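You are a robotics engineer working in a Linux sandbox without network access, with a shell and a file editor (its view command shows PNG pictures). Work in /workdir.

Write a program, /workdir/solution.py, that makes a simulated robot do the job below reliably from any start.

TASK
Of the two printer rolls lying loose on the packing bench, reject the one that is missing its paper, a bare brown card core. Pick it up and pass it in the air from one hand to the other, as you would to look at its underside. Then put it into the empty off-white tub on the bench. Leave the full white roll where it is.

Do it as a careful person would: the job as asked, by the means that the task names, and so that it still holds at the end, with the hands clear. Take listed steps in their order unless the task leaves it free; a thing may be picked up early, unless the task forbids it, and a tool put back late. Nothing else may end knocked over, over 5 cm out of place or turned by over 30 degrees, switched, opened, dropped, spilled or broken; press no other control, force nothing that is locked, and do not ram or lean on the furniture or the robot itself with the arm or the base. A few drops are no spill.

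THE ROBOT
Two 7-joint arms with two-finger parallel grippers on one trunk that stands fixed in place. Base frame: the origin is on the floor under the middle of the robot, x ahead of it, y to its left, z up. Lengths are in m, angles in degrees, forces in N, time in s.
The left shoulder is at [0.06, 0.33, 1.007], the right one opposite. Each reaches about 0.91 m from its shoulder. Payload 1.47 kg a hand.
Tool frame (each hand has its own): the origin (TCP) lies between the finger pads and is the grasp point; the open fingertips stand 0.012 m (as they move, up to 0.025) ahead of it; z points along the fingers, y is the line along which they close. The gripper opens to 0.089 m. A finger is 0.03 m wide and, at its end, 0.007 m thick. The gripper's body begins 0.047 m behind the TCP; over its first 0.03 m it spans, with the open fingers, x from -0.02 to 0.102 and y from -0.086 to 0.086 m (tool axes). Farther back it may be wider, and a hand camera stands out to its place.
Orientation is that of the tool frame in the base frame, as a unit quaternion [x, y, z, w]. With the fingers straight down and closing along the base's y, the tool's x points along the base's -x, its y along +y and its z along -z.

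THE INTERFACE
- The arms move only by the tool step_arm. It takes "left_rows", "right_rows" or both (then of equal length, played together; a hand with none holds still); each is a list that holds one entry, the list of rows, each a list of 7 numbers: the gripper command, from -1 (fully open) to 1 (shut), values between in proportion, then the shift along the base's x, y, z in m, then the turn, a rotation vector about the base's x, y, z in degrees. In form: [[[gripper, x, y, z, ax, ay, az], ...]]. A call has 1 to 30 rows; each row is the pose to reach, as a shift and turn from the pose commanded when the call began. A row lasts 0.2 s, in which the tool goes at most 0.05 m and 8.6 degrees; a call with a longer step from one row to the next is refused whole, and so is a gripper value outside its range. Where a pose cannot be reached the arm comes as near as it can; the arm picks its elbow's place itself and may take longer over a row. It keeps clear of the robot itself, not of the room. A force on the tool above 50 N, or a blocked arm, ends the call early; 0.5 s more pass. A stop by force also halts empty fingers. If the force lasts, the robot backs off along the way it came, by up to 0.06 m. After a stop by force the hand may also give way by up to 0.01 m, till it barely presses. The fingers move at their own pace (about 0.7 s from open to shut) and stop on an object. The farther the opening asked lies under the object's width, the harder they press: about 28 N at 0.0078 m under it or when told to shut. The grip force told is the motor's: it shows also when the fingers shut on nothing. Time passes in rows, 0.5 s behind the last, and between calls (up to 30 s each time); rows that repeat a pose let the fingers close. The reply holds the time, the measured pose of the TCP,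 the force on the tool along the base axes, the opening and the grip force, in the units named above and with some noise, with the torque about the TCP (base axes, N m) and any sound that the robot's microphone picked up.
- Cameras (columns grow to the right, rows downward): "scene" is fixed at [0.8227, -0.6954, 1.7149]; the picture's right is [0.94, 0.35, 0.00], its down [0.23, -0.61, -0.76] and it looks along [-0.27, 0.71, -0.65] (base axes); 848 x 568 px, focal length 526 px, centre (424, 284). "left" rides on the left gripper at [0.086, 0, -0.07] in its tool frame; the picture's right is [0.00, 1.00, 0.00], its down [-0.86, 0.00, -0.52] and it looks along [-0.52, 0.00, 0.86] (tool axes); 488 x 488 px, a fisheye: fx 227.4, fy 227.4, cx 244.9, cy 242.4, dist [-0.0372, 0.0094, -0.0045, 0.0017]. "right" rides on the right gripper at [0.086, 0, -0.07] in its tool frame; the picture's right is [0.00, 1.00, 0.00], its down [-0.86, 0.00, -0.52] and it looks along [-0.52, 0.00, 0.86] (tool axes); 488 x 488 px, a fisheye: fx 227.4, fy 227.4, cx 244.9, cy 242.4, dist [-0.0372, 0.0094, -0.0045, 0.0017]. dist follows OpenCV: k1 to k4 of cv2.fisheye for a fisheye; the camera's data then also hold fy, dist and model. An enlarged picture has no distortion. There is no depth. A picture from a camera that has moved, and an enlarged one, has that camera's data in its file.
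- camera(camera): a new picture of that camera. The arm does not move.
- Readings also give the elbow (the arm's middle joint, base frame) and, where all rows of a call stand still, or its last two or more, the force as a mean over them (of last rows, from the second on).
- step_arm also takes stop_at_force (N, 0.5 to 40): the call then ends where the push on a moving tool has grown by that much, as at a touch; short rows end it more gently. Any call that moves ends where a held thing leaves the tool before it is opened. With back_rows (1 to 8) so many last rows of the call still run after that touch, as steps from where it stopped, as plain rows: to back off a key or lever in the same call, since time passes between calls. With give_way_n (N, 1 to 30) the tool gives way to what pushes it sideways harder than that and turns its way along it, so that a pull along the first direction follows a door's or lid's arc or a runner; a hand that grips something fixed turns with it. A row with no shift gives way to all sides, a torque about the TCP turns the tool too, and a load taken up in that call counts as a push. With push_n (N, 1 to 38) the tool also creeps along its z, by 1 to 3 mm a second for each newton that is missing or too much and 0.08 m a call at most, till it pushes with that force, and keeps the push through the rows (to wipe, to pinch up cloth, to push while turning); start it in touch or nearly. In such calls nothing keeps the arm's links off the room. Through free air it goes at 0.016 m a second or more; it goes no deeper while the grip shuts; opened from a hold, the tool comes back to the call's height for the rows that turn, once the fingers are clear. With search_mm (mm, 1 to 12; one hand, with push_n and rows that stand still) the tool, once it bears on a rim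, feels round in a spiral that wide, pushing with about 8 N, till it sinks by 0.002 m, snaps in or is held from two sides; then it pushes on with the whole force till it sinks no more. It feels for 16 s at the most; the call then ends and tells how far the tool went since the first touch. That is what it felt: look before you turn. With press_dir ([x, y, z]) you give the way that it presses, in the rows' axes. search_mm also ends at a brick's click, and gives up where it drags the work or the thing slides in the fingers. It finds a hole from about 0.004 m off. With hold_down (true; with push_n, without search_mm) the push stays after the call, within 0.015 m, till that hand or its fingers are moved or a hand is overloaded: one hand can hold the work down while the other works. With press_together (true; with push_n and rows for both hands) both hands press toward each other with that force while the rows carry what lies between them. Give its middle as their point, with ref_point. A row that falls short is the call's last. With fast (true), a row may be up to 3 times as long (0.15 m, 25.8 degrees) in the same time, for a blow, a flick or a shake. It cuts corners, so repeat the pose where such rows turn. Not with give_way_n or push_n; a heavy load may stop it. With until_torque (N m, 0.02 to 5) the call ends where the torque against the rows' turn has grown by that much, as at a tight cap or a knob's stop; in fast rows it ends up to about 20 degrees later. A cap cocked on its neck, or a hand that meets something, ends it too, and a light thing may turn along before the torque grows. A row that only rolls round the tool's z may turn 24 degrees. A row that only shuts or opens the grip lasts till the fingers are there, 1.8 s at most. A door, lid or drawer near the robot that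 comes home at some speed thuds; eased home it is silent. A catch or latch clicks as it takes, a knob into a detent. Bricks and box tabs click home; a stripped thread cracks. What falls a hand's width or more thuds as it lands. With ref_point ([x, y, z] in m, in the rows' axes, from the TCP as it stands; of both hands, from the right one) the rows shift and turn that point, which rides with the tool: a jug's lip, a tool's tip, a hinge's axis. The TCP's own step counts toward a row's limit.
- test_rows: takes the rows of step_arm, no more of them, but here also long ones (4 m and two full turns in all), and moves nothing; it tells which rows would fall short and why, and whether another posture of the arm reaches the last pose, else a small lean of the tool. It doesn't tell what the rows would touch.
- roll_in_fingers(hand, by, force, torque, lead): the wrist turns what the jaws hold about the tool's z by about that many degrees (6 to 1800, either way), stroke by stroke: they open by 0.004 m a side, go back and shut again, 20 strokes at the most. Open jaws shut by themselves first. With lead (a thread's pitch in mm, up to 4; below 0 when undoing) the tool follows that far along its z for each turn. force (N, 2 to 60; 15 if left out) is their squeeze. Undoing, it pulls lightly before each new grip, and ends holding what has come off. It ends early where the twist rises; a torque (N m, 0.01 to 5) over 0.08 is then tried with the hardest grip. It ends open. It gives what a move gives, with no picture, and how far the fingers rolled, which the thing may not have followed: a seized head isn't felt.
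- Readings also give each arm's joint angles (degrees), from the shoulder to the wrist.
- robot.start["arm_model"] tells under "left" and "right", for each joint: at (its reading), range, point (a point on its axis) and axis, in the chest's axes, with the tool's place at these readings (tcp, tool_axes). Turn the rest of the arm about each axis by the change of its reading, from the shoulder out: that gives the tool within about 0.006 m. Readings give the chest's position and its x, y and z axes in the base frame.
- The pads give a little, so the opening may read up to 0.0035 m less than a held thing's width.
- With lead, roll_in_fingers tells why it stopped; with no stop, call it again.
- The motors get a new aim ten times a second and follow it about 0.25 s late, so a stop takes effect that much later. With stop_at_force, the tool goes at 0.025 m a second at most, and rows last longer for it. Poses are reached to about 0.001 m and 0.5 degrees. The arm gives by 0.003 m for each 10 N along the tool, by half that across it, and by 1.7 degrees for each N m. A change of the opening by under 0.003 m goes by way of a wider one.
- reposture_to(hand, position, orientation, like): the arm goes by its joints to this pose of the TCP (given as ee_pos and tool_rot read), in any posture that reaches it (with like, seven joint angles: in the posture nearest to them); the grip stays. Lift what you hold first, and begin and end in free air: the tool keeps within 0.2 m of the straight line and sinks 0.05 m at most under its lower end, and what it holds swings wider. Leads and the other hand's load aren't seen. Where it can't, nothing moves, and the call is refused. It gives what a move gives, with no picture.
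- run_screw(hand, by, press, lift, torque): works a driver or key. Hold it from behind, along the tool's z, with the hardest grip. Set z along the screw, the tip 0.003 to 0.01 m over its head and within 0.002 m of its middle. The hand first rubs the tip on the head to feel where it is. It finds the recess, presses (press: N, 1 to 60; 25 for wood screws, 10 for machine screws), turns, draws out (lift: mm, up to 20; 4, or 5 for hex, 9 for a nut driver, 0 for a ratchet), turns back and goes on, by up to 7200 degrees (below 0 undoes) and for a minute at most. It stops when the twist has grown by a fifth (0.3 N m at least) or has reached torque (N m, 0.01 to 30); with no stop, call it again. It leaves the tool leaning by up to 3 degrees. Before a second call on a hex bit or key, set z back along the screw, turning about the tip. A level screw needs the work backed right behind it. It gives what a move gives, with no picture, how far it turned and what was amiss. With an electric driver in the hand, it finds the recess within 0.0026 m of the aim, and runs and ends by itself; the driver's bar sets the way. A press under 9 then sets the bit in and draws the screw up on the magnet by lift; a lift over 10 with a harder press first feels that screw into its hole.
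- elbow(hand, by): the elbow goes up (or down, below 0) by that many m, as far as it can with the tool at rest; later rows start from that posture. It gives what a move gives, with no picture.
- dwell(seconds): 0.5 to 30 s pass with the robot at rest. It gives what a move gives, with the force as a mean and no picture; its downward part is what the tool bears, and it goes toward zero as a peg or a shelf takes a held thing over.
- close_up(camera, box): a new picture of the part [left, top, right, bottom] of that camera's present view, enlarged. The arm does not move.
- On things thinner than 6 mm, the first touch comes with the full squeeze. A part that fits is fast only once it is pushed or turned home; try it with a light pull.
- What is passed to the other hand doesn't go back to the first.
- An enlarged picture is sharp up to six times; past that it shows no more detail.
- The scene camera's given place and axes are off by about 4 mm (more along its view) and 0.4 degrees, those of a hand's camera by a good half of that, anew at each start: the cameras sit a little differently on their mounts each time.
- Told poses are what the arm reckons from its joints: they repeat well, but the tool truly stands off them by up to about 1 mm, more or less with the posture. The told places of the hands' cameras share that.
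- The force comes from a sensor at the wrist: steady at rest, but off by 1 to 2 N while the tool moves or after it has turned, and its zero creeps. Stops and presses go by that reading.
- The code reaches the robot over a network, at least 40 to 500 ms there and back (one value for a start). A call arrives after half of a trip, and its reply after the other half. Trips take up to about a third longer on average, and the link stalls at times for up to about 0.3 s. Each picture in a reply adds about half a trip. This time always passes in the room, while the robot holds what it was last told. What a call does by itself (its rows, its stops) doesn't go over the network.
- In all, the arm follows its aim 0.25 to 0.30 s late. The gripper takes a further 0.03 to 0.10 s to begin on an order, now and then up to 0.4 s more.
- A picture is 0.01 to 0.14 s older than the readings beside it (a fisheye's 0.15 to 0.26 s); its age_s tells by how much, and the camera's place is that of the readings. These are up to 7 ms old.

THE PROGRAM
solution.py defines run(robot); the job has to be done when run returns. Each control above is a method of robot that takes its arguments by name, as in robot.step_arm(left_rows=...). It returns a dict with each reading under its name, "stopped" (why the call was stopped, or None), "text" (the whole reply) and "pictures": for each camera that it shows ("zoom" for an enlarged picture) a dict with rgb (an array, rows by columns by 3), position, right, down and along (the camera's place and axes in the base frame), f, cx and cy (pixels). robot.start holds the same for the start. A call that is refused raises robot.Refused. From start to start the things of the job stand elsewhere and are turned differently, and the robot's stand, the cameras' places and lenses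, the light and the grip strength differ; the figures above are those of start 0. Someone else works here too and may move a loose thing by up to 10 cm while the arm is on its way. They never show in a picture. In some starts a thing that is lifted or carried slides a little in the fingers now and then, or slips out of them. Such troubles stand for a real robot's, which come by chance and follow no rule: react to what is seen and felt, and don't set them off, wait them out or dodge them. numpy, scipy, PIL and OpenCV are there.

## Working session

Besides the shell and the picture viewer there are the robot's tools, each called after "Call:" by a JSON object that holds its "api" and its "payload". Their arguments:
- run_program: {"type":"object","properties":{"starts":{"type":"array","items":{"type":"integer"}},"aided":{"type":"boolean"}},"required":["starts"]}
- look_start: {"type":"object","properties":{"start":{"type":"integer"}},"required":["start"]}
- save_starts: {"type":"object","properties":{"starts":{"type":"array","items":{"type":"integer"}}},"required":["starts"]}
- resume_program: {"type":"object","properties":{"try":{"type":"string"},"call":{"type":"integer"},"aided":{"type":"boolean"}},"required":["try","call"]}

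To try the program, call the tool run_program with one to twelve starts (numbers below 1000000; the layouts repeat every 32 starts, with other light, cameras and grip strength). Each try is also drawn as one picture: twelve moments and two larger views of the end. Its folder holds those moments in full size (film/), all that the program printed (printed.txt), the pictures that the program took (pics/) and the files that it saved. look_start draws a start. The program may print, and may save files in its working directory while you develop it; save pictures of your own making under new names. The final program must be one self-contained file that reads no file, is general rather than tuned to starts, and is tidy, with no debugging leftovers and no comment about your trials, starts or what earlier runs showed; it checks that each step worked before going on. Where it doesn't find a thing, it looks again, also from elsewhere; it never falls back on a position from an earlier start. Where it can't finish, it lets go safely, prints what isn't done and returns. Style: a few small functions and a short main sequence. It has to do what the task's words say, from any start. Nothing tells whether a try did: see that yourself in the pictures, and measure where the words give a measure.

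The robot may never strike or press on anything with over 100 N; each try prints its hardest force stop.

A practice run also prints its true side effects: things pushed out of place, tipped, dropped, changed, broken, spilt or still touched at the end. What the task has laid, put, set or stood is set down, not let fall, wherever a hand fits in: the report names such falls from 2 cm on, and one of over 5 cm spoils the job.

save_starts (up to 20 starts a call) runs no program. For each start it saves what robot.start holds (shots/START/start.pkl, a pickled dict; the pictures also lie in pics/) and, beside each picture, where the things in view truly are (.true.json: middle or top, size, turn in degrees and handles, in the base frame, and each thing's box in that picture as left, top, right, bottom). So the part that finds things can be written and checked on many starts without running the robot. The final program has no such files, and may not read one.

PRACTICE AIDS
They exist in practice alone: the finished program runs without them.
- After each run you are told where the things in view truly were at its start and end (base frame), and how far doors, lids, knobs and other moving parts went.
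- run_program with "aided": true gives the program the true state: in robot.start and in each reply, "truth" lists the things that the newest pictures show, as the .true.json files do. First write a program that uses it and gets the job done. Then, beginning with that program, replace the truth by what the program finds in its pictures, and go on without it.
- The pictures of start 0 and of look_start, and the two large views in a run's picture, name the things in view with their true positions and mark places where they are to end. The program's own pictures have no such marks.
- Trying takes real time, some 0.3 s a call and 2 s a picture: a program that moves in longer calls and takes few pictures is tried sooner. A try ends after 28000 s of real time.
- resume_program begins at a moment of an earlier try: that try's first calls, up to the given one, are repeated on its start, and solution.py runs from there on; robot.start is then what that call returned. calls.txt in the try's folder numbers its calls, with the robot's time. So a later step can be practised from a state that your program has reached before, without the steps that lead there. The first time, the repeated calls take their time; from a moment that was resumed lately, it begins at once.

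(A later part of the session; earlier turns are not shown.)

```bash
cd /workdir && wc -l src/main.py && sed -n 1,330p src/main.py
```

```text
942 src/main.py
"""Reject the bare card core: pick it up, pass it from hand to hand, lower it into the tub.

Poses are 4 x 4 matrices in the base frame; a roll's own z is its axis. Units: m and radians.
"""
import itertools

import cv2
import numpy as np
from scipy.ndimage import map_coordinates
from scipy.optimize import least_squares
from scipy.spatial.transform import Rotation

# Sizes of the things and of the bench. Depths count from the bench's front edge.
BENCH_TOP = 0.88
CORE_RADIUS, CORE_LENGTH = 0.0146, 0.104
CORE_ENDS = np.array([[0, 0, -CORE_LENGTH / 2], [0, 0, CORE_LENGTH / 2]])
ROLL_RADIUS, ROLL_LENGTH = 0.04, 0.102
TUB_HALF = np.array([0.0985, 0.0785])
TUB_FLOOR, TUB_RIM, TUB_TAPER, TUB_WALL = BENCH_TOP + 0.004, BENCH_TOP + 0.2, 0.1, 0.003
SCANNER_DEPTH, SCANNER_UNDERSIDE = 0.25, BENCH_TOP + 0.43
MACHINES_DEPTH = 0.38

# The robot.
SHOULDER = {"left": np.array([0.06, 0.33, 1.007]), "right": np.array([0.06, -0.33, 1.007])}
OTHER = {"left": "right", "right": "left"}
UPPER_ARM, FOREARM, FOREARM_KINK = 0.2977, 0.3511, 0.222
WRIST_BACK, WRIST_SIDE = 0.247, 0.076
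FINGERTIP, PALM_EDGE = 0.024, np.array([0.02, 0, -0.0445])
DOWN = np.array([0.0, 0.0, -1.0])

# How the job is done.
GAP_FULL, GAP_APPROACH, GAP_RELEASE = 0.089, 0.046, 0.038
GAP_GRIP = 2 * CORE_RADIUS - 0.0042  # a light squeeze, since card crushes
STANDOFF, END_GRIP = 0.07, 0.026
ROW_SHIFT, ROW_TURN, TOUCH_FORCE = 0.035, np.radians(7.5), 6
LOOK_OUTS = [{"right": -0.2, "left": 0.3}, {"right": -0.35, "left": 0.12}, {"left": 0.45, "right": 0.0}]
ATTEMPTS = 7
RANDOM = np.random.default_rng(0)


class Setback(Exception):
    """A step did not work out."""


# ---------------------------------------------------------------- geometry

def turn(axis, angle):
    """Pose(s) turned about the x, y or z axis (0, 1 or 2)."""
    i, j = (axis + 1) % 3, (axis + 2) % 3
    pose = np.tile(np.eye(4), np.shape(angle) + (1, 1))
    pose[..., i, i] = pose[..., j, j] = np.cos(angle)
    pose[..., j, i], pose[..., i, j] = np.sin(angle), -np.sin(angle)
    return pose


def shift(x, y, z):
    """Pose(s) shifted without a turn."""
    offset = np.stack(np.broadcast_arrays(x, y, z), -1)
    pose = np.tile(np.eye(4), offset.shape[:-1] + (1, 1))
    pose[..., :3, 3] = offset
    return pose


def transform(pose, points):
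    return points @ np.swapaxes(pose[..., :3, :3], -1, -2) + pose[..., None, :3, 3]


def dot(a, b):
    return np.sum(a * b, -1, keepdims=True)


def unit(vector):
    return vector / np.sqrt(dot(vector, vector) + 1e-18)


def across(vector, axis):
    """Direction of the part of a vector that is square to a unit axis."""
    return unit(vector - dot(vector, axis) * axis)


def angle_between(a, b):
    return np.arccos(np.clip(dot(a, b)[..., 0], -1, 1))


def lying(x, y, yaw, radius):
    """Pose of a roll that lies on the bench."""
    return shift(x, y, BENCH_TOP + radius) @ turn(2, yaw) @ turn(1, np.pi / 2)


def core_extent(lean):
    """How far the core reaches from its middle in a direction at this cosine to its axis."""
    return CORE_LENGTH / 2 * abs(lean) + CORE_RADIUS * np.sqrt(abs(1 - lean ** 2))


def lowest(core):
    return core[..., 2, 3] - core_extent(core[..., 2, 2])


def same_way(core, like):
    """The core's pose with its axes pointing the way of another pose of it."""
    axis = core[:3, 2] * np.copysign(1, core[:3, 2] @ like[:3, 2])
    side = across(like[:3, 0], axis)
    return np.r_[np.c_[side, np.cross(axis, side), axis, core[:3, 3]], core[3:]]


def drift(core, before):
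    """How far the core's ends are from where they were."""
    steps = transform(same_way(core, before), CORE_ENDS) - transform(before, CORE_ENDS)
    return np.linalg.norm(steps, axis=1).max()


def apart(a, b):
    """Distance and angle between poses."""
    step = np.linalg.inv(a) @ b
    angle = Rotation.from_matrix(step[..., :3, :3]).magnitude()
    return np.linalg.norm(step[..., :3, 3], axis=-1), angle


def standing_off(pose, share=1):
    """Tool pose(s) drawn back along the fingers."""
    return pose @ shift(0, 0, -STANDOFF * share)


def tub_frame(place):
    """Pose(s) of the middle of the tub's rim, from its x, y and yaw."""
    x, y, yaw = np.transpose(place)
    return shift(x, y, TUB_RIM) @ turn(2, yaw)


def tub_shift(place, other):
    """About how far the tub's rim is apart at two places (x, y, yaw)."""
    x, y, yaw = place - other
    return np.hypot(x, y) + TUB_HALF[1] * abs(np.sin(yaw))


def facing(hand, x, y):
    """Orientation with the fingers down and the hand's camera away from the shoulder."""
    return turn(2, np.arctan2(y - SHOULDER[hand][1], x - SHOULDER[hand][0])) @ turn(0, np.pi)


def to_pose(hand, coords):
    """Tool pose(s) from x, y, z and the swing, pitch and roll of the wrist."""
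    x, y, z, swing, pitch, roll = np.moveaxis(np.asarray(coords, float), -1, 0)
    return shift(x, y, z) @ facing(hand, x, y) @ turn(0, swing) @ turn(1, pitch) @ turn(2, roll)


def to_coords(hand, pose):
    """Inverse of to_pose. Straight lines in these coordinates never wind the wrist up."""
    wrist = facing(hand, *pose[:2, 3]).T @ pose
    return np.r_[pose[:3, 3], Rotation.from_matrix(wrist[:3, :3]).as_euler("XYZ")]


def arc(hand, start, goal, bulge, shares):
    """Tool poses at these shares of the way from start to goal, bowed out by the bulge(s)."""
    first, last = to_coords(hand, start), to_coords(hand, goal)
    return to_pose(hand, [first + share * (last - first + 4 * (1 - share) * bulge) for share in shares])


def search(cost, low, high, size, rounds):
    """Differential evolution within bounds; cost rates many rows at once. Gives row and cost."""
    rows = RANDOM.uniform(low, high, (size, len(low)))
    costs = cost(rows)
    for _ in range(rounds):
        good = rows[RANDOM.choice(np.argsort(costs)[:size // 5], size)]
        step = good - rows + RANDOM.permutation(rows) - RANDOM.permutation(rows)
        step *= RANDOM.uniform(0.3, 0.9, (size, 1)) * (RANDOM.random(rows.shape) < 0.9)
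        trials = np.clip(rows + step, low, high)
        trial_costs = cost(trials)
        better = trial_costs <= costs
        rows[better], costs[better] = trials[better], trial_costs[better]
    return rows[costs.argmin()], costs.min()


# ---------------------------------------------------------------- seeing

class View:
    """A picture with its camera model, as log brightness and a mask of what is card brown."""

    def __init__(self, picture, tool=None, mount=None):
        self.eye, self.palm = np.asarray(picture["position"]), None
        if tool is not None:
            self.eye = transform(tool, mount)[0]
            self.palm = tool[:3, :3] @ unit(np.cross(PALM_EDGE - mount, (0, 1, 0)))
        self.axes = np.array([picture["right"], picture["down"], picture["along"]])
        self.centre = np.array([picture["cx"], picture["cy"]]) - 0.5
        self.focal = np.array([picture["f"], picture.get("fy", picture["f"])])
        self.angles = np.linspace(0, 1.55, 1000)
        self.radii = np.tan(self.angles)
        if picture.get("model") == "fisheye":
            self.radii = self.angles * np.polyval([*picture["dist"][::-1], 1], self.angles ** 2)
        rgb = np.log(cv2.GaussianBlur(picture["rgb"].astype(np.float32), (0, 0), 0.8) + 3)
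        self.light = rgb.mean(2)
        colour = -np.diff(rgb)
        colour -= np.median(colour[self.light >= np.percentile(self.light, 70)], 0)
        red, yellow = colour[..., 0], colour[..., 1]
        self.brown = (red - 0.15 * yellow > 0.055) & (yellow > 0.4 * red)

    def project(self, points):
        local = (points - self.eye) @ self.axes.T
        angle = np.arctan2(np.hypot(local[..., 0], local[..., 1]), local[..., 2])
        radius = np.interp(angle, self.angles, self.radii)[..., None]
        return self.centre + self.focal * radius * unit(local[..., :2])

    def rays(self, pixels):
        flat = (pixels - self.centre) / self.focal
        angle = np.interp(np.sqrt(dot(flat, flat)), self.radii, self.angles)
        return np.c_[unit(flat) * np.sin(angle), np.cos(angle)] @ self.axes

    def light_at(self, points):
        """Log brightness where the points appear; NaN outside the picture."""
        pixels = np.moveaxis(self.project(points), -1, 0)[::-1]
        return map_coordinates(self.light, pixels, order=1, cval=np.nan)


def level_grid(near, far, height, step=0.005):
    """Points of a level plane across the bench, as an array over x and y."""
    x, y = np.meshgrid(np.arange(near, far, step), np.arange(-0.7, 0.75, step), indexing="ij")
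    return np.stack([x, y, np.full_like(x, height)], -1)


def outlines(mask):
    """Pixel outlines of the patches in a mask, specks left out."""
    mask = cv2.morphologyEx(mask.astype(np.uint8), cv2.MORPH_OPEN, np.ones((3, 3), np.uint8))
    contours, _ = cv2.findContours(mask, cv2.RETR_EXTERNAL, cv2.CHAIN_APPROX_NONE)
    return [contour[:, 0] for contour in contours if cv2.contourArea(contour) > 50]


def tangent_planes(view, outline):
    """Planes that graze an outline, as rows of the outward normal and the camera's place."""
    rays = view.rays(outline)
    middle = unit(rays.mean(0))
    side = unit(np.cross(middle, view.axes[1]))
    angles = np.linspace(0, 2 * np.pi, 48, endpoint=False)[:, None]
    outward = np.cos(angles) * side + np.sin(angles) * np.cross(middle, side)
    extent = outward @ (rays / dot(rays, middle)).T + 0.5 / view.focal[0]
    normals = unit(outward - extent.max(1, keepdims=True) * middle)
    if view.palm is not None:  # where the gripper's body cuts the outline off, it tells nothing
        normals = normals[rays[extent.argmax(1)] @ view.palm < -0.025]
    return np.c_[normals, np.broadcast_to(view.eye, normals.shape)]


def fit_core(planes, pose_of, guess, pull=0):
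    """The pose_of(numbers) at which the core best touches the planes, and its mean misfit."""
    def overhang(numbers, bore_weight):
        middle, axis = pose_of(numbers)[:3, 3], pose_of(numbers)[:3, 2]
        lean, sight = planes[:, :3] @ axis, middle - planes[:, 3:]
        over = dot(planes[:, :3], sight)[:, 0] + core_extent(lean)
        dark_bore = (np.sign(lean) * (sight @ axis) < -CORE_LENGTH / 2) & (abs(lean) > 0.08)
        return np.where(dark_bore & (over > 0), bore_weight * over, over)

    best = least_squares(lambda numbers: np.r_[overhang(numbers, 0.1), (numbers - guess) * pull],
                         guess, loss="soft_l1", f_scale=0.001, x_scale="jac").x
    return pose_of(best), abs(overhang(best, 1)).mean()


def fits_on_bench(view, outline):
    """Poses and misfits of a core with this outline that lies or stands on the bench."""
    planes, ray = tangent_planes(view, outline), view.rays(outline).mean(0)
    if len(planes) < 40 or cv2.contourArea(outline) < 0.7 * cv2.contourArea(cv2.convexHull(outline)):
        return []
    x, y, _ = view.eye + ray * (BENCH_TOP + CORE_RADIUS - view.eye[2]) / min(ray[2], -0.1)
    upright, misfit = fit_core(planes, lambda n: shift(*n, BENCH_TOP + CORE_LENGTH / 2), (x, y))
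    flat = [fit_core(planes, lambda n: lying(*n, CORE_RADIUS), (x, y, yaw)) for yaw in (0, 1, 2)]
    return [(upright, 1.5 * misfit), *flat]


def find_core(view, edge):
    """Pose of the brown patch that has the core's size and is on the bench, or None."""
    fits = [(pose, misfit) for outline in outlines(view.brown)
            for pose, misfit in fits_on_bench(view, outline)
            if misfit < 0.003 and 0 < pose[0, 3] - edge < 0.45 and abs(pose[1, 3]) < 0.7]
    return min(fits, key=lambda fit: fit[1])[0] if fits else None


def find_held_core(views, tool, load):
    """The core's pose in the tool frame, where it may have slid from `load`; None if unseen."""
    planes = np.empty((0, 6))
    spine = transform(tool @ load, np.linspace(*CORE_ENDS, 25))
    for view in views:
        pixels = view.project(spine).tolist()
        parts = [outline for outline in outlines(view.brown)
                 if any(cv2.pointPolygonTest(outline, pixel, True) > -8 for pixel in pixels)]
        if parts:
            planes = np.r_[planes, tangent_planes(view, np.concatenate(parts))]
    if len(planes) < 20:
        return None
    pose, misfit = fit_core(planes, lambda n: tool @ shift(n[0], 0, n[1]) @ turn(1, n[2]) @ load,
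                            np.zeros(3), pull=(0.3, 0.3, 0.02))
    return np.linalg.inv(tool) @ pose if misfit < 0.006 else None


def core_is_in_tub(view, tub):
    """Whether a view from above shows something brown inside the tub's rim."""
    rim = view.project(transform(tub_frame(tub), rectangle(TUB_HALF - 0.005)[0].reshape(-1, 3)))
    opening = cv2.fillConvexPoly(np.zeros(view.light.shape), cv2.convexHull(rim.astype(np.int32)), 1)
    return cv2.blur(view.brown * opening, (21, 21)).max() > 0.25


def find_bench_edge(views):
    """The x at which the dark floor gives way to the light bench top, or None."""
    grid = level_grid(0.4, 0.85, BENCH_TOP)
    light = np.array([view.light_at(grid) for view in views])
    rise = np.tanh(np.nan_to_num(light[:, 3:] - light[:, :-3]) / 0.2).mean((0, 2))
    return grid[rise.argmax():, 0, 0][:4].mean() if rise.max() > 0.2 else None


def peaks(values):
    """Indices of the five highest peaks of a map."""
    tops = np.where(values == cv2.dilate(values, np.ones((7, 7))), values, -np.inf)
    return np.unravel_index(np.argsort(-tops, axis=None)[:5], values.shape)


def rectangle(half):
    """Points along the four sides of a level rectangle, and the sides' outward normals."""
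    normals = np.array([[1.0, 0, 0], [0, 1, 0], [-1, 0, 0], [0, -1, 0]])[:, None]
    along = np.linspace(-0.85, 0.85, 18)[:, None] * np.roll(normals, 1, 0)
    return (normals + along) * [*half, 0], normals


def refine(score, view, guesses, span):
    """For each guess, the numbers within a span of it that score best in the view, and that score."""
    fits = [search(lambda places: -score(view, places), guess - span, guess + span, 45, 25)
            for guess in guesses]
    return [(place, -cost) for place, cost in fits]


def best_of(fits, least):
    place, score = max(fits, key=lambda fit: fit[1])
    return place if score > least else None
```

```bash
cd /workdir && sed -n 330,660p src/main.py
```

```text
def all_round(sides):
    """One score from those of four sides; it is high only if every side shows."""
    return np.sqrt(np.maximum(sides, 0)).mean(-1) ** 2


def ridge(middle, *flanks):
    """Up to 1, how far a line is brighter than both its flanks."""
    rises = np.tanh(np.nan_to_num(middle - np.array(flanks)) / 0.2)
    return np.maximum(rises, 0.3 * rises).mean(0)


def tub_score(view, rows):
    """From 0 to 1, how clearly the view shows a tub's thin rim for each row of x, y, yaw and scale."""
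    points, normals = rectangle(TUB_HALF)
    frames, points = tub_frame(rows[:, :3])[:, None], rows[:, 3, None, None, None] * points
    lines = (view.light_at(transform(frames, points + step * normals)) for step in (0, -0.004, 0.004))
    return all_round(ridge(*lines).mean(2))


def likely_tubs(view, edge):
    """The few rows of x, y, yaw and scale, on a grid over the bench, where a rim shows best."""
    step, pad = 0.0025, 50
    grid = level_grid(edge - pad * step, edge + MACHINES_DEPTH + pad * step, TUB_RIM, step)
    light, yaws, scores = view.light_at(grid), np.radians(np.arange(0, 180, 2)), []
    points, normals = rectangle(TUB_HALF / step)
    for rotation in turn(2, yaws):
        sides, flanks = (np.rint(transform(rotation, part)[..., :2]).astype(int)
                         for part in (points, 2 * normals[:2, 0]))
        ridges = [ridge(light, np.roll(light, way, (0, 1)), np.roll(light, -way, (0, 1))) for way in flanks]
        scores.append(all_round(np.dstack([
            sum(ridges[k % 2][pad + i:i - pad, pad + j:j - pad] for i, j in side) / len(side)
            for k, side in enumerate(sides)])))
    best = peaks(np.max(scores, 0))
    return np.c_[grid[pad:-pad, pad:-pad][best][:, :2], yaws[np.argmax(scores, 0)[best]], np.ones_like(best[0])]


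def find_tub(views, edge):
    """Place (x, y, yaw) of the tub in the first view, or None. Other views that agree back it up."""
    first, *others = ([(row[:3], score) for row, score in
                       refine(tub_score, view, likely_tubs(view, edge), (0.008, 0.008, 0.05, 0.04))]
                      for view in views)

    def backing(place):
        return max((score for other, score in sum(others, []) if tub_shift(place, other) < 0.03), default=0)

    return best_of([(place, score + backing(place)) for place, score in first], 0.43)


def roll_score(view, places):
    """From 0 to 1, how clearly both ends and sides of a white roll show at each of the places."""
    poses = lying(*places.T, ROLL_RADIUS)
    middle, axis = poses[:, None, :3, 3], poses[:, None, :3, 2]
    front = across(view.eye - middle, axis)
    points, normals = (part.reshape(-1, 3, 1) for part in np.broadcast_arrays(*rectangle((1, 1))))
    angle = points[:, 1] * np.arccos(ROLL_RADIUS / dot(view.eye - middle, front))
    radial = np.cos(angle) * front + np.sin(angle) * np.cross(axis, front)
    border = middle + ROLL_RADIUS * radial + points[:, 0] * axis * ROLL_LENGTH / 2
    outward = 0.005 * (normals[:, 0] * axis + abs(normals[:, 1]) * radial)
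    rise = np.nan_to_num(view.light_at(border - outward) - view.light_at(border + outward))
    return all_round(np.tanh(rise / 0.2).reshape(len(places), 4, -1).mean(2))


def find_roll(view, edge):
    """Place (x, y, yaw) of the full white roll, sought at bright spots under the camera, or None."""
    grid = level_grid(edge, edge + MACHINES_DEPTH, BENCH_TOP + 1.7 * ROLL_RADIUS)
    grid = grid[:, abs(grid[0, :, 1] - view.eye[1]) < 0.35]
    light = view.light_at(grid)
    light = np.fmax(light, np.nanmedian(light))
    glow = cv2.GaussianBlur(cv2.morphologyEx(light, cv2.MORPH_TOPHAT, np.ones((27, 27))), (0, 0), 4)
    return best_of(refine(roll_score, view, grid[peaks(glow)] * (1, 1, 0), (0.025, 0.025, 1.7)), 0.45)


def camera_mount(picture, tool):
    """Where a hand's camera truly sits in the tool frame, judged by the outline of the open hand."""
    half, tip = GAP_FULL / 2 + 0.0005, 0.012
    edges = [((-0.015, half, -0.022), (-0.015, half, 0.008), (0, -1, 0)),
             ((-0.011, half, tip), (0.011, half, tip), (0, -1, 0)),
             ((0.015, half + 0.006, 0.002), (0.015, half + 0.006, 0.009), (0, 1, 0)),
             (PALM_EDGE, PALM_EDGE + (0, 0.038, 0), (0, 0, -1))]
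    points = np.concatenate([np.linspace(start, end, 12) for start, end, _ in edges])
    to_light = 0.0007 * np.repeat([direction for _, _, direction in edges], 12, 0)
    points, to_light = (np.r_[part, part * [1, -1, 1]] for part in (points, to_light))
    view = View(picture)

    def dullness(offsets):
        dark, light = (view.light_at(transform(tool, points + step - offsets[:, None]))
                       for step in (-to_light, to_light))
        return np.tanh((dark - light) / 0.4).mean(1)

    offset, cost = search(dullness, [-0.01] * 3, [0.01] * 3, 200, 30)
    return (view.eye - tool[:3, 3]) @ tool[:3, :3] + (offset if cost < -0.2 else 0)


# ---------------------------------------------------------------- planning

def lack(value, wanted):
    """By how much a value falls short of what is wanted."""
    return np.maximum(wanted - value, 0)


def corner(a, b):
    """Signed distance to a solid, from those to two of its faces that meet squarely."""
    return np.sqrt(np.maximum(a, 0) ** 2 + np.maximum(b, 0) ** 2) + np.minimum(np.maximum(a, b), 0)


class Bench:
    """What is known of the bench: its front edge and the places (x, y, yaw) of tub and full roll."""

    def __init__(self):
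        self.edge = self.tub = self.roll = None

    def from_tub_wall(self, points):
        """Level distance from the tub's wall: positive outside the tub, negative inside."""
        if self.tub is None:
            return np.inf
        local = abs(transform(np.linalg.inv(tub_frame(self.tub)), points))
        return (corner(local[..., 0] - TUB_HALF[0], local[..., 1] - TUB_HALF[1])
                + TUB_TAPER * lack(points[..., 2], TUB_RIM))

    def clearance(self, points, radii, in_tub=False):
        """Least distance of each set of balls from the tub, the roll, the scanner and the machines."""
        depth, height = points[..., 0] - self.edge, points[..., 2]
        wall = self.from_tub_wall(points) * (-1 if in_tub else 1) - TUB_WALL / 2
        fixtures = np.minimum(corner(SCANNER_DEPTH - depth, SCANNER_UNDERSIDE - height),
                              MACHINES_DEPTH - depth)
        distance = np.minimum(corner(wall, height - TUB_RIM), fixtures - 0.015)
        if self.roll is not None:
            local = abs(transform(np.linalg.inv(lying(*self.roll, ROLL_RADIUS)), points))
            distance = np.minimum(distance, corner(corner(local[..., 0], local[..., 1]) - ROLL_RADIUS,
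                                                   local[..., 2] - ROLL_LENGTH / 2))
        return (distance - radii).min(-1)


def hand_points(gap):
    """Points on the hand's outline. Each part runs between two sections (x, x, half y, z)."""
    pad, knuckle = gap / 2, 0.056 + 0.35 * gap
    parts = [((-0.014, 0.014, pad + 0.007, FINGERTIP), (-0.016, 0.016, pad + 0.019, -0.022), 4),
             ((-0.01, 0.01, pad / 2 + knuckle / 2 + 0.012, -0.034), (-0.007, 0.007, knuckle, -0.048), 2),
             ((-0.022, 0.022, 0.052, -0.046), (-0.038, 0.038, 0.04, -0.15), 11),  # body
             ((-0.058, -0.03, 0.018, -0.083), (-0.058, -0.03, 0.018, -0.124), 4),  # block
             ((0.074, 0.11, 0.014, -0.062), (0.074, 0.11, 0.014, -0.098), 3)]  # camera
    return np.array([(x, y, z) for first, last, count in parts
                     for *sides, half, z in np.linspace(first, last, count)
                     for x in sides for y in (-half, half)])


class Posture:
    """An arm with its elbow up, at each of many tool poses: how it strains and the room it takes."""

    def __init__(self, hand, poses, gap, load=None):
        fingers = poses[..., :3, 2]
        flange = poses[..., :3, 3] - WRIST_BACK * fingers - SHOULDER[hand]
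        forearm = unit(flange)
        for _ in range(3):
            offset = across(forearm, fingers)
            wrist = flange - WRIST_SIDE * offset
            span = np.sqrt(dot(wrist, wrist))
            droop = FOREARM_KINK + np.arccos(np.clip(
                (span ** 2 + FOREARM ** 2 - UPPER_ARM ** 2) / (2 * span * FOREARM), -1, 1))
            forearm = np.cos(droop) * unit(wrist) + np.sin(droop) * across(DOWN, unit(wrist))
        twist = angle_between(across(fingers, forearm), across(DOWN, forearm))
        bend, roll = angle_between(forearm, fingers), angle_between(poses[..., :3, 0], offset)
        self.slack = UPPER_ARM + FOREARM - span[..., 0]
        self.strain = lack(self.slack, 0.007) + 0.1 * (lack(bend, 0.4) + lack(1.7, twist) + lack(2.4, roll))
        self.awkwardness = twist ** 2 + roll ** 2 + 10 * lack(bend, 0.8) ** 2 + 100 * lack(self.slack, 0.02)

        balls = np.r_[np.pad(hand_points(gap), ((0, 0), (0, 1))), [(0, 0, -0.18, 0.055), (0, 0, -0.25, 0.06)]]
        if load is not None:
            spine = transform(load, np.linspace((0, 0, -0.044), (0, 0, 0.044), 6))
            balls = np.r_[balls, np.c_[spine, [CORE_RADIUS + 0.002] * 6]]
        arm = SHOULDER[hand] + np.stack([wrist, wrist - 0.12 * forearm], -2)
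        self.points = np.concatenate([transform(poses, balls[:, :3]), arm], -2)
        self.radii = np.r_[balls[:, 3], 0.09, 0.09]
        self.height = (self.points[..., 2] - self.radii).min(-1) - BENCH_TOP

    def clearance(self, bench, in_tub=False):
        return bench.clearance(self.points, self.radii, in_tub)

    def distance_to(self, other):
        """Least distance from the other arm, the fingers (the first points) apart."""
        mine, theirs = (arm.points[..., 16:, :].astype(np.float32) for arm in (self, other))
        squares = (dot(mine, mine) + np.swapaxes(dot(theirs, theirs), -1, -2)
                   - 2 * mine @ np.swapaxes(theirs, -1, -2))
        return ((np.sqrt(abs(squares)) - other.radii[16:]).min(-1) - self.radii[16:]).min(-1)


def grip_pose(core, around, slant, offset, depth):
    """Tool pose(s) that hold the core `offset` behind its middle and `depth` ahead of the TCP.

    `slant` is the angle between the fingers and the core's axis, `around` the turn about that axis.
    """
    return core @ turn(2, around) @ shift(0, 0, -offset) @ turn(1, slant) @ shift(0, 0, -depth)


def approach(hand, poses):
    """The arm's postures at the grip poses, half way to them and standing off."""
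    return Posture(hand, np.array([standing_off(poses, share) for share in (0, 0.5, 1)]), GAP_APPROACH)


def plan(rate, low, high, what, size=100, rounds=60):
    """The best numbers within bounds. rate gives faults (m), which must vanish, and a cost."""
    def total(rows):
        faults, cost = rate(rows)
        return 5000 * faults + cost

    best, _ = search(total, low, high, size, rounds)
    if rate(best[None])[0][0] > 0.003:
        raise Setback(f"found no clear and reachable {what}")
    return best


def plan_pick(bench, hand, core):
    """A grip on one half of the core. The left hand holds it crosswise, the right more lengthwise."""
    best_slant, best_offset = (1.5, 0.022) if hand == "left" else (0.5, 0.032)

    def pose_of(end, *grip):
        return grip_pose(core @ turn(0, np.pi * (end > 0)), *grip)

    def rate(rows):
        _, _, slant, offset, depth = rows.T
        poses = pose_of(*rows.T)
        arm = approach(hand, poses)
        room = arm.clearance(bench).min(0)
        bite = (FINGERTIP - depth) * np.sin(slant) + 0.012 * abs(np.cos(slant))
        faults = arm.strain.max(0) + lack(room, 0.007) + lack(arm.height[0], 0.002) + lack(bite, 0.004)
        cost = (400 * lack(room, 0.02) + 1000 * lack(bite, 0.012) + 20 * poses[:, 2, 1] ** 2
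                + 4 * (slant - best_slant) ** 2 + 10000 * (offset - best_offset) ** 2
                + 100 * depth + 0.5 * arm.awkwardness[0])
        return faults, cost

    return pose_of(*plan(rate, (-1, -4, 0, 0.01, 0.008), (1, 4, 2.2, 0.035, 0.02), "grip on the core", 300))


def plan_hand_over(bench, load):
    """Pose of the left hand, low over free bench, and the right hand's grip in the core's frame."""
    def grip_of(around, slant):
        return grip_pose(turn(0, np.pi), around, slant, CORE_LENGTH / 2 - END_GRIP / 2, FINGERTIP - END_GRIP / 2)

    def rate(rows):
        poses = to_pose("left", rows[:, :6])
        core = poses @ load
        giver, taker = approach("left", poses), approach("right", core @ grip_of(*rows.T[6:]))
        faults = lack(giver.distance_to(taker).min(0), 0.035)
        for arm in (giver, taker):
            faults += (arm.strain + lack(arm.slack, 0.015) + lack(arm.height, 0.04)
                       + lack(arm.clearance(bench), 0.03)).max(0)
        middle = core[:, :3, 3]
        cost = (150 * lack(middle[:, 0] - bench.edge, 0.14) + 30 * (middle[:, 2] - BENCH_TOP)
                + 1200 * lack(bench.from_tub_wall(middle), 0.15) ** 2 + 500 * lack(lowest(core) - BENCH_TOP, 0.08)
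                + 20 * (rows[:, 7] - 0.3) ** 2 + 0.4 * (giver.awkwardness[0] + taker.awkwardness[0]))
        return faults, cost

    best = plan(rate, (bench.edge - 0.1, -0.1, BENCH_TOP + 0.08, -1.5, -0.4, -2.4, -4, 0),
                (bench.edge + 0.2, 0.35, BENCH_TOP + 0.35, 1.5, 1.2, 2.4, 4, 0.6), "hand-over", 120, 100)
    return to_pose("left", best[:6]), grip_of(*best[6:])


def over_tub(bench, low, high):
    """Bounds on the right hand's coordinates round the tub, between two heights."""
    x, y, _ = bench.tub
    return (x - 0.14, y - 0.12, low, -0.7, -0.3, -2), (x + 0.08, y + 0.12, high, 0.7, 1.2, 2)


def plan_lowering(bench, load):
    """Poses of the right hand just over the tub and as deep in it as the hand fits and reaches."""
    def rate_release(rows):
        poses = to_pose("right", rows)
        arm, core = Posture("right", poses, GAP_RELEASE, load), poses @ load
        room = arm.clearance(bench, in_tub=True)
        cost = (300 * abs(lowest(core) - TUB_FLOOR - 0.001) + 400 * lack(room, 0.014)
                + 10 * (1 - core[:, 2, 2] ** 2) + 0.3 * arm.awkwardness)
        inside = -bench.from_tub_wall(core[:, :3, 3])
        return arm.strain + lack(room, 0.008) + lack(inside, 0.025), cost

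    def rate_entry(rows):
        arm = Posture("right", to_pose("right", np.linspace(rows, release, 10)), GAP_RELEASE, load)
        room = arm.clearance(bench, in_tub=True)
        faults = ((arm.strain + lack(room, 0.007)).max(0)
                  + lack(arm.height[0] + BENCH_TOP, TUB_RIM + 0.025))
        return faults, 60 * lack(room, 0.025).sum(0) + 0.3 * arm.awkwardness[0] + 10 * rows[:, 2]

    release = plan(rate_release, *over_tub(bench, TUB_FLOOR + 0.03, TUB_RIM + 0.05), "place in the tub", 250, 100)
    entry = plan(rate_entry, *over_tub(bench, TUB_RIM, TUB_RIM + 0.16), "way into the tub", 60)
    return to_pose("right", entry), to_pose("right", release)


def plan_peek(bench, mount, offset):
    """A pose of the empty right hand with its camera over the tub, `offset` beyond its middle."""
    def rate(rows):
        poses = to_pose("right", rows)
        arm = Posture("right", poses, GAP_FULL)
        miss = transform(poses, mount[None])[:, 0] - (bench.tub[0] + offset, bench.tub[1], TUB_RIM + 0.17)
        cost = 3000 * (miss ** 2).sum(1) + 5 * (rows[:, 4] - 0.5) ** 2 + arm.awkwardness
        return arm.strain + lack(arm.clearance(bench), 0.015), cost

    return to_pose("right", plan(rate, *over_tub(bench, TUB_RIM, TUB_RIM + 0.16), "view into the tub"))


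def plan_set_down(bench, hand, load):
    """A pose in which the held core rests on a free part of the bench."""
    def pose_of(rows):
        poses = to_pose(hand, np.insert(rows, 2, 0, -1))
        return shift(0, 0, BENCH_TOP - lowest(poses @ load)) @ poses

    def rate(rows):
        arm, middle = approach(hand, pose_of(rows)), (pose_of(rows) @ load)[:, :3, 3]
        faults = ((arm.strain + lack(arm.clearance(bench), 0.02) + lack(arm.height, 0.002)).max(0)
                  + lack(bench.clearance(middle[:, None], 0), 0.07) + lack(middle[:, 0] - bench.edge, 0.08))
        return faults, arm.awkwardness[0]

    return pose_of(plan(rate, (bench.edge, -0.4, -0.7, -0.3, -2), (bench.edge + 0.2, 0.4, 0.7, 1.2, 2),
                        "place on the bench"))


def plan_route(bench, hand, start, goal, gap, load, other):
    """The bulge that keeps the way to the goal clear of things and gives the tub a wide berth."""
    leeway = np.array([0.15, 0.15, 0.2, 0.7, 0.7, 0.7])

    def rate(bulges):
        arm = Posture(hand, arc(hand, start, goal, bulges, np.linspace(0, 1, 19)), gap, load)
        room = np.min([arm.clearance(bench), arm.height, arm.distance_to(other) - 0.015], 0)
        berth = corner(bench.from_tub_wall(arm.points) - 0.1, arm.points[..., 2] - TUB_RIM) - arm.radii
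        wanted = min(room[[0, -1]].min(), 0.03)  # the way need not be easier than its two ends
        faults = lack(arm.strain[[0, -1]].max(), arm.strain) / 2 + lack(room, min(wanted, 0.008))
        tightness = (600 * lack(room, wanted) + 100 * lack(berth.min(-1), 0.01)).sum(0)
        return faults.max(0), tightness * apart(start, goal)[0] + 10 * ((bulges / leeway) ** 2).sum(1)

    faults, cost = rate(np.zeros((1, 6)))
    if faults[0] < 0.001 and cost[0] < 2:
```

```bash
cd /workdir && sed -n 660,1000p src/main.py; cat dev/build.sh; cat dev/wrap.py; cat dev/inject.py
```

```text
    if faults[0] < 0.001 and cost[0] < 2:
        return 0
    return plan(rate, -leeway, leeway, f"route for the {hand} hand", 30, 25)


# ---------------------------------------------------------------- moving

def eased_path(hand, start, goal, bulge):
    """One tool pose per row from start to goal, setting out and arriving gently."""
    for count in itertools.count(3):
        poses = arc(hand, start, goal, bulge, (1 - np.cos(np.linspace(0, np.pi, count))) / 2)
        distances, angles = apart(poses[:-1], poses[1:])
        if distances.max() < ROW_SHIFT and angles.max() < ROW_TURN:
            return poses[1:]


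class Arms:
    """Both arms with their newest readings. Only the carrier hand may take the core from the bench."""

    def __init__(self, robot):
        self.robot, self.readings = robot, robot.start
        self.gap = dict.fromkeys(OTHER, GAP_FULL)
        self.mount = {hand: camera_mount(robot.start["pictures"][hand], self.pose(hand)) for hand in OTHER}
        self.carrier, self.load = "left", None

    def pose(self, hand):
        pose = shift(*self.readings[f"{hand}_ee_pos"])
        pose[:3, :3] = Rotation.from_quat(self.readings[f"{hand}_tool_rot"]).as_matrix()
        return pose

    def load_of(self, hand):
        return self.load if hand == self.carrier else None

    def note_load(self, load):
        """Keeps the core's pose in the carrier's tool frame, with z toward its free end."""
        outward = load[:3, 2] @ (load[:3, 3] - (0, 0, FINGERTIP / 2))
        self.load = load if outward > 0 else load @ turn(0, np.pi)

    def look(self, camera):
        picture = self.robot.camera(camera=camera)["pictures"][camera]
        return View(picture, self.pose(camera), self.mount[camera]) if camera in OTHER else View(picture)

    def feels_core(self, hand):
        return (abs(self.readings[f"{hand}_finger_gap"] - 2 * CORE_RADIUS) < 0.0035
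                and self.readings[f"{hand}_finger_force"] > 2)

    def play(self, hand, poses, **options):
        now = self.pose(hand)
        grip = np.full(len(poses), 1 - 2 * self.gap[hand] / GAP_FULL)
        turns = Rotation.from_matrix(poses[:, :3, :3] @ now[:3, :3].T).as_rotvec(degrees=True)
        rows = np.c_[grip, poses[:, :3, 3] - now[:3, 3], turns].tolist()
        self.readings = self.robot.step_arm(**{f"{hand}_rows": [rows]}, **options)
        if self.load is not None and not self.feels_core(self.carrier):
            self.load = None
            raise Setback(f"the core has slipped out of the {self.carrier} hand")

    def set_gap(self, hand, gap):
        if gap != self.gap[hand]:
            self.gap[hand] = gap
            self.play(hand, np.array([self.pose(hand)] * 3))

    def grip(self, hand, core):
        self.set_gap(hand, GAP_GRIP)
        if not self.feels_core(hand):
            self.set_gap(hand, GAP_APPROACH)
            raise Setback(f"the {hand} hand did not get hold of the core")
        self.carrier = hand
        self.note_load(np.linalg.inv(self.pose(hand)) @ core)

    def let_go(self):
        self.load = None
        self.set_gap(self.carrier, GAP_RELEASE)

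    def move(self, hand, goal, bulge=0, within=0.005, **options):
        poses = eased_path(hand, self.pose(hand), goal, bulge)
        for part in np.array_split(poses, (len(poses) + 29) // 30):
            self.play(hand, part, **options)
            if self.readings["stopped"]:
                break
        distance, angle = apart(self.pose(hand), goal)
        if distance > within or angle > 10 * within:
            raise Setback(f"the {hand} hand stopped short ({self.readings['stopped'] or 'out of reach'})")

    def feel_toward(self, hand, goal, within=0.005):
        self.move(hand, goal, within=within, stop_at_force=TOUCH_FORCE)

    def travel(self, bench, hand, goal):
        other = Posture(OTHER[hand], self.pose(OTHER[hand]), self.gap[OTHER[hand]], self.load_of(OTHER[hand]))
        if any(np.greater(apart(self.pose(hand), goal), (0.002, 0.015))):
            self.move(hand, goal, plan_route(bench, hand, self.pose(hand), goal,
                                             self.gap[hand], self.load_of(hand), other))


# ---------------------------------------------------------------- the job

def first_found(results):
    return next((result for result in results if result is not None), None)


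def find_bench(arms):
    """The bench's front edge, from the first pictures or else with the hand cameras turned to it."""
    edge = find_bench_edge([View(picture) for picture in arms.robot.start["pictures"].values()])
    if edge is None:
        for hand in OTHER:
            arms.move(hand, to_pose(hand, (*arms.pose(hand)[:3, 3], 0, 0.4, 0)))
        edge = find_bench_edge([arms.look(camera) for camera in ("left", "right", "scene")])
    if edge is None:
        raise Setback("the bench is not to be seen")
    return edge


def withdraw(arms, bench, look_outs):
    """Takes open hands to their look-outs (a y for each), high up in front of the bench."""
    for hand, y in look_outs.items():
        arms.travel(bench, hand, to_pose(hand, (bench.edge - 0.1, y, TUB_RIM + 0.14, 0, 0.8, 0)))
        arms.set_gap(hand, GAP_FULL)


def survey(arms, bench):
    """Finds the tub, the full roll and the core, from other look-outs if need be. Gives the core."""
    bench.edge = bench.edge or find_bench(arms)
    for look_outs in LOOK_OUTS:
        withdraw(arms, bench, look_outs)
        left, right, scene = (arms.look(camera) for camera in ("left", "right", "scene"))
        bench.tub = first_found([find_tub([right, scene], bench.edge), bench.tub])
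        bench.roll = first_found([find_roll(left, bench.edge), bench.roll])
        core = first_found(find_core(view, bench.edge) for view in (left, right, scene))
        things = {"tub": bench.tub, "full roll": bench.roll, "core": core}
        missing = [name for name, thing in things.items() if thing is None]
        if not missing:
            return core
    raise Setback(f"not to be seen on the bench: {', '.join(missing)}")


def core_has_slid(arms, views, tolerance):
    """Whether the core is seen to sit differently in the hand; if so, its new pose is kept."""
    load = find_held_core(views, arms.pose(arms.carrier), arms.load)
    slid = load is not None and drift(load, arms.load) > tolerance
    if slid:
        arms.note_load(load)
    return slid


def tub_has_moved(bench, tub, tolerance):
    """Whether the tub is seen at another place than before; if so, that place is kept."""
    moved = tub is not None and tub_shift(tub, bench.tub) > tolerance
    if moved:
        bench.tub = tub
    return moved


def pick_up(arms, bench, core):
    """Goes over the core, follows it if it has been moved, grips it and lifts it."""
    hand = arms.carrier
    arms.set_gap(hand, GAP_APPROACH)
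    for _ in range(3):
        expected, grip = core, plan_pick(bench, hand, core)
        arms.travel(bench, hand, standing_off(grip))
        core = find_core(arms.look(hand), bench.edge)
        if core is None:
            raise Setback("the core is no longer where it was seen")
        if drift(core, expected) < 0.006:
            break
    else:
        raise Setback("the core does not stay in one place")
    core = same_way(core, expected)
    grip = core @ np.linalg.inv(expected) @ grip
    try:
        arms.feel_toward(hand, grip)
        arms.grip(hand, core)
    finally:
        arms.move(hand, standing_off(grip))


def hand_over(arms, bench):
    """Passes the core in the air from the left hand to the right one, which takes it by its end."""
    tub_has_moved(bench, find_tub([arms.look("scene")], bench.edge), 0.03)
    core_has_slid(arms, [arms.look("left")], 0.015)
    arms.set_gap("right", GAP_APPROACH)
    for _ in range(3):
        offer, grip = plan_hand_over(bench, arms.load)
        waiting = arms.pose("right")
        arms.travel(bench, "left", offer)
        core = arms.pose("left") @ arms.load
        arms.travel(bench, "right", standing_off(core @ grip))
        moved = tub_has_moved(bench, find_tub([arms.look("scene")], bench.edge), 0.03)
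        slid = core_has_slid(arms, [arms.look("left"), arms.look("right")], 0.006)
        if not (moved or slid):
            break
        arms.travel(bench, "right", waiting)
    else:
        raise Setback("the core does not stay in one place")
    try:
        arms.feel_toward("right", core @ grip)
        arms.grip("right", core)
        arms.set_gap("left", GAP_APPROACH)
    finally:
        free = OTHER[arms.carrier]
        arms.move(free, standing_off(offer if free == "left" else core @ grip))
        withdraw(arms, bench, {free: LOOK_OUTS[0][free]})


def put_in_tub(arms, bench):
    """Lowers the core till it stands on the tub's floor or the hand can go no deeper, and lets go."""
    tub_has_moved(bench, find_tub([arms.look("scene")], bench.edge), 0.03)
    for _ in range(4):
        entry, release = plan_lowering(bench, arms.load)
        arms.travel(bench, "right", entry)
        view = arms.look("right")
        tub = find_tub([view, arms.look("scene")], bench.edge)
        if tub is None:
            raise Setback("the tub is not to be seen under the hand")
        moved, slid = tub_has_moved(bench, tub, 0.004), core_has_slid(arms, [view], 0.012)
        if not (moved or slid):
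            break
    else:
        raise Setback("the tub does not stay in one place")
    set_down(arms, entry, release)
    if not see_core_in_tub(arms, bench):
        raise Setback("the core is not to be seen in the tub")


def set_down(arms, above, release):
    try:
        arms.feel_toward(arms.carrier, release, within=0.025)
        arms.let_go()
    finally:
        arms.move(arms.carrier, above)


def see_core_in_tub(arms, bench):
    for offset in (-0.03, 0.03):
        arms.travel(bench, "right", plan_peek(bench, arms.mount["right"], offset))
        arms.set_gap("right", GAP_FULL)
        view = arms.look("right")
        tub = find_tub([view, arms.look("scene")], bench.edge)
        bench.tub = first_found([tub, bench.tub])
        if tub is not None and core_is_in_tub(view, tub):
            return True
    return False


def reject_core(arms, bench):
    """Does those steps of the job that are still open."""
    if arms.load is None and not (arms.carrier == "right" and see_core_in_tub(arms, bench)):
        pick_up(arms, bench, survey(arms, bench))
    if arms.carrier == "left":
        hand_over(arms, bench)
    if arms.load is not None:
        put_in_tub(arms, bench)


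def finish(arms, bench):
    """Sets a core that is still held down on the bench, and takes the hands clear."""
    if arms.load is not None:
        release = plan_set_down(bench, arms.carrier, arms.load)
        arms.travel(bench, arms.carrier, standing_off(release))
        set_down(arms, standing_off(release), release)
    if bench.edge is not None:
        withdraw(arms, bench, LOOK_OUTS[0])


def succeeds(step, arms, bench):
    """Tries a step, and tries it again from wherever a setback has left things."""
    for _ in range(ATTEMPTS):
        try:
            step(arms, bench)
            return True
        except (Setback, arms.robot.Refused) as trouble:
            print(f"Setback: {trouble}.")
    return False


def run(robot):
    arms, bench = Arms(robot), Bench()
    if succeeds(reject_core, arms, bench):
        print("Done: the core was passed from hand to hand and is in the tub.")
    elif arms.carrier == "left":
        print("Not done: the core was neither passed to the other hand nor put into the tub.")
    else:
        print("Not done: the core was passed to the other hand but is not seen in the tub.")
    if not succeeds(finish, arms, bench):
        print("Not done: the hands are not clear.")
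cd /workdir; cat src/main.py dev/wrap.py $@ > solution.py; python3 -c "import solution"

# ---- dev wrapper
import pickle, time
DBG = {}; TRUTH = {}; CLOCK = [0]; REC = []
np.set_printoptions(precision=2, suppress=True, linewidth=250)
def LOG(what, **things):
    out = '%5.1f %s:' % (CLOCK[0], what)
    for key, v in things.items():
        name = {'core': 'spent card core', 'tub': 'white tub', 'roll': 'paper roll'}.get(key)
        if v is None or name is None:
            out += ' %s=%s' % (key, v if v is None else np.round(v, 3)); continue
        if v.ndim == 2: p, yaw = v[:3, 3], np.arctan2(v[1, 2], v[0, 2])
        else: p, yaw = v[:2], v[2]
        if name in TRUTH:
            t = TRUTH[name]
            out += ' %s err%s' % (key, np.rint(np.r_[1000 * (p - t['centre'][:len(p)]), (np.degrees(yaw) - t['yaw'] + 90) % 180 - 90]).astype(int).tolist())
        else: out += ' %s at%s' % (key, np.rint(np.r_[1000 * p, np.degrees(yaw)]).astype(int).tolist())
    open('log.txt', 'a').write(out + '\n')
class Spy:
    def __init__(s, r):
        s.r, s.start, s.Refused, s.last = r, r.start, r.Refused, r.start
    def __getattr__(s, name):
        def call(**k):
            o = getattr(s.r, name)(**k)
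            for t in o.get('truth') or []: TRUTH[t['name']] = t
            CLOCK[0] = o.get('time_s', CLOCK[0])
            if name == 'step_arm':
                s.last = o
                heard = [l for l in o['text'].splitlines() if 'heard' in l]
                h = 'left' if 'left_rows' in k else 'right'
                open('moves.txt', 'a').write('%5.1f %s n%d %s %s f%s gaps %s %s %s %s %s %s %s\n' % (CLOCK[0], h, len(k[h + '_rows'][0]), o[h + '_ee_pos'], np.int32(o[h + '_joint angles']), o[h + '_contact_force'], o['left_finger_gap'], o['left_finger_force'], o['right_finger_gap'], o['right_finger_force'], o['stopped'], heard, [(t['centre'], t['yaw'], t['tilt']) for t in o.get('truth') or [] if t['name'] in ('spent card core', 'white tub')]))
                if o['stopped'] or heard: print('%.1f' % CLOCK[0], h, str(o['stopped'])[:90], heard)
            if name == 'camera':
                REC.append(dict(camera=k['camera'], t=CLOCK[0], picture=o['pictures'][k['camera']], truth=o.get('truth'), readings={a: b for a, b in s.last.items() if a.startswith(('left_', 'right_'))}))
            return o
        return call
def hook(name, after):
    f = globals()[name]
    def g(*a, **k):
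        r = f(*a, **k); after(r, *a); return r
    globals()[name] = g
SC = []
hook('best_of', lambda r, fits, least: SC.append(sorted(f[1] for f in fits)[::-1][:2]))
hook('fit_core', lambda r, *a: DBG.update(misfit=r[1]))
def _tub(r, views, edge):
    LOG('tub%d' % len(views), tub=r, s=SC[-1])
hook('find_tub', _tub)
hook('find_roll', lambda r, *a: LOG('roll', roll=r, s=SC[-1]))
hook('find_core', lambda r, *a: LOG('core', core=r))
def _held(r, views, tool, load):
    REC[-1]['check'] = ('?', len(views), tool, load)
    LOG('held%d' % len(views), core=None if r is None else tool @ r, slid=None if r is None else drift(r, load), misfit=DBG['misfit'])
hook('find_held_core', _held)
hook('plan_lowering', lambda r, bench, load: LOG('lower', gap=lowest(r[1] @ load) - TUB_FLOOR))
hook('core_is_in_tub', lambda r, *a: LOG('peek', ok=int(r)))
_run = run
def run(robot):
    t0 = time.process_time()
    try: _run(Spy(robot))
    finally:
        for r in REC: r['picture'] = {a: (cv2.imencode('.png', b)[1] if a == 'rgb' else b) for a, b in r['picture'].items()}
        pickle.dump(dict(start={a: b for a, b in robot.start.items()}, rec=REC), open('rec.pkl', 'wb'))
        print('t %.0f cpu %.0f' % (CLOCK[0], time.process_time() - t0))

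# ---- dev only: make my own drops, to practise the recovery
_play = Arms.play; INJ = dict(done=False)
def play(self, hand, poses, **options):
    mode = int(abs(self.robot.start['left_ee_pos'][1]) * 1e4) % 4
    if not INJ['done'] and self.load is not None and hand == self.carrier and not options and (hand, len(poses) > 6) == [('left', True), ('right', True), ('left', True), ('right', True)][mode]:
        INJ['done'] = True; n = int(len(poses) * [0.5, 0.2, 0.95, 0.5][mode]) + 1
        _play(self, hand, poses[:n]); print('INJECT drop', hand, mode, self.pose(hand)[:3, 3])
        self.robot.step_arm(**{hand + '_rows': [[[1 - 2 * 0.034 / 0.089, 0, 0, 0, 0, 0, 0]] * 3]})
        return _play(self, hand, poses[n - 1:n].repeat(2, 0))
    return _play(self, hand, poses, **options)
Arms.play = play
```

```bash
cd /workdir && cat dev/t16.py; sed -i 's/+ 20 \* (rows\[:, 7\] - 0.3) \*\* 2/+ 20 * (rows[:, 7] - 0.5) ** 2/' src/main.py && grep -n "rows\[:, 7\]" src/main.py && bash dev/build.sh && ls; ls runs 2>/dev/null | tail -3
```

```text
exec(open('/workdir/dev/rec.py').read())
T=[(0.832,-0.048,45),(0.814,-0.004,-104),(0.811,-0.121,79),(0.846,-0.297,101),(0.872,-0.122,148),(0.771,-0.099,100),(0.877,0.048,-150),(0.923,-0.146,148),(0.92,0.04,45),(0.97,-0.12,148)]
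for t in T:
    b=Bench(); b.edge=0.7; b.tub=np.r_[t[:2],np.radians(t[2])]; o=str(t)
    for sl in (0,0.3,0.6):
        load=np.linalg.inv(grip_pose(turn(0,np.pi),0,sl,CORE_LENGTH/2-END_GRIP/2,FINGERTIP-END_GRIP/2)); o+=' |'
        for k in range(3):
            try: en,rel=plan_lowering(b,load); o+=' %3d(%d)'%(1000*(lowest(rel@load)-TUB_FLOOR),np.degrees(to_coords('right',rel)[5]))
            except Setback as x: o+=' F'+str(x)[29:33]
    try: plan_peek(b,np.array([.086,0,-.07]),-0.03)
    except Setback: o+=' nopeek'
    print(o,flush=True)
581:                + 20 * (rows[:, 7] - 0.5) ** 2 + 0.4 * (giver.awkwardness[0] + taker.awkwardness[0]))
dev
pics
runs
shots
solution.py
src
start0
013_start41
013_start42
013_start43
```

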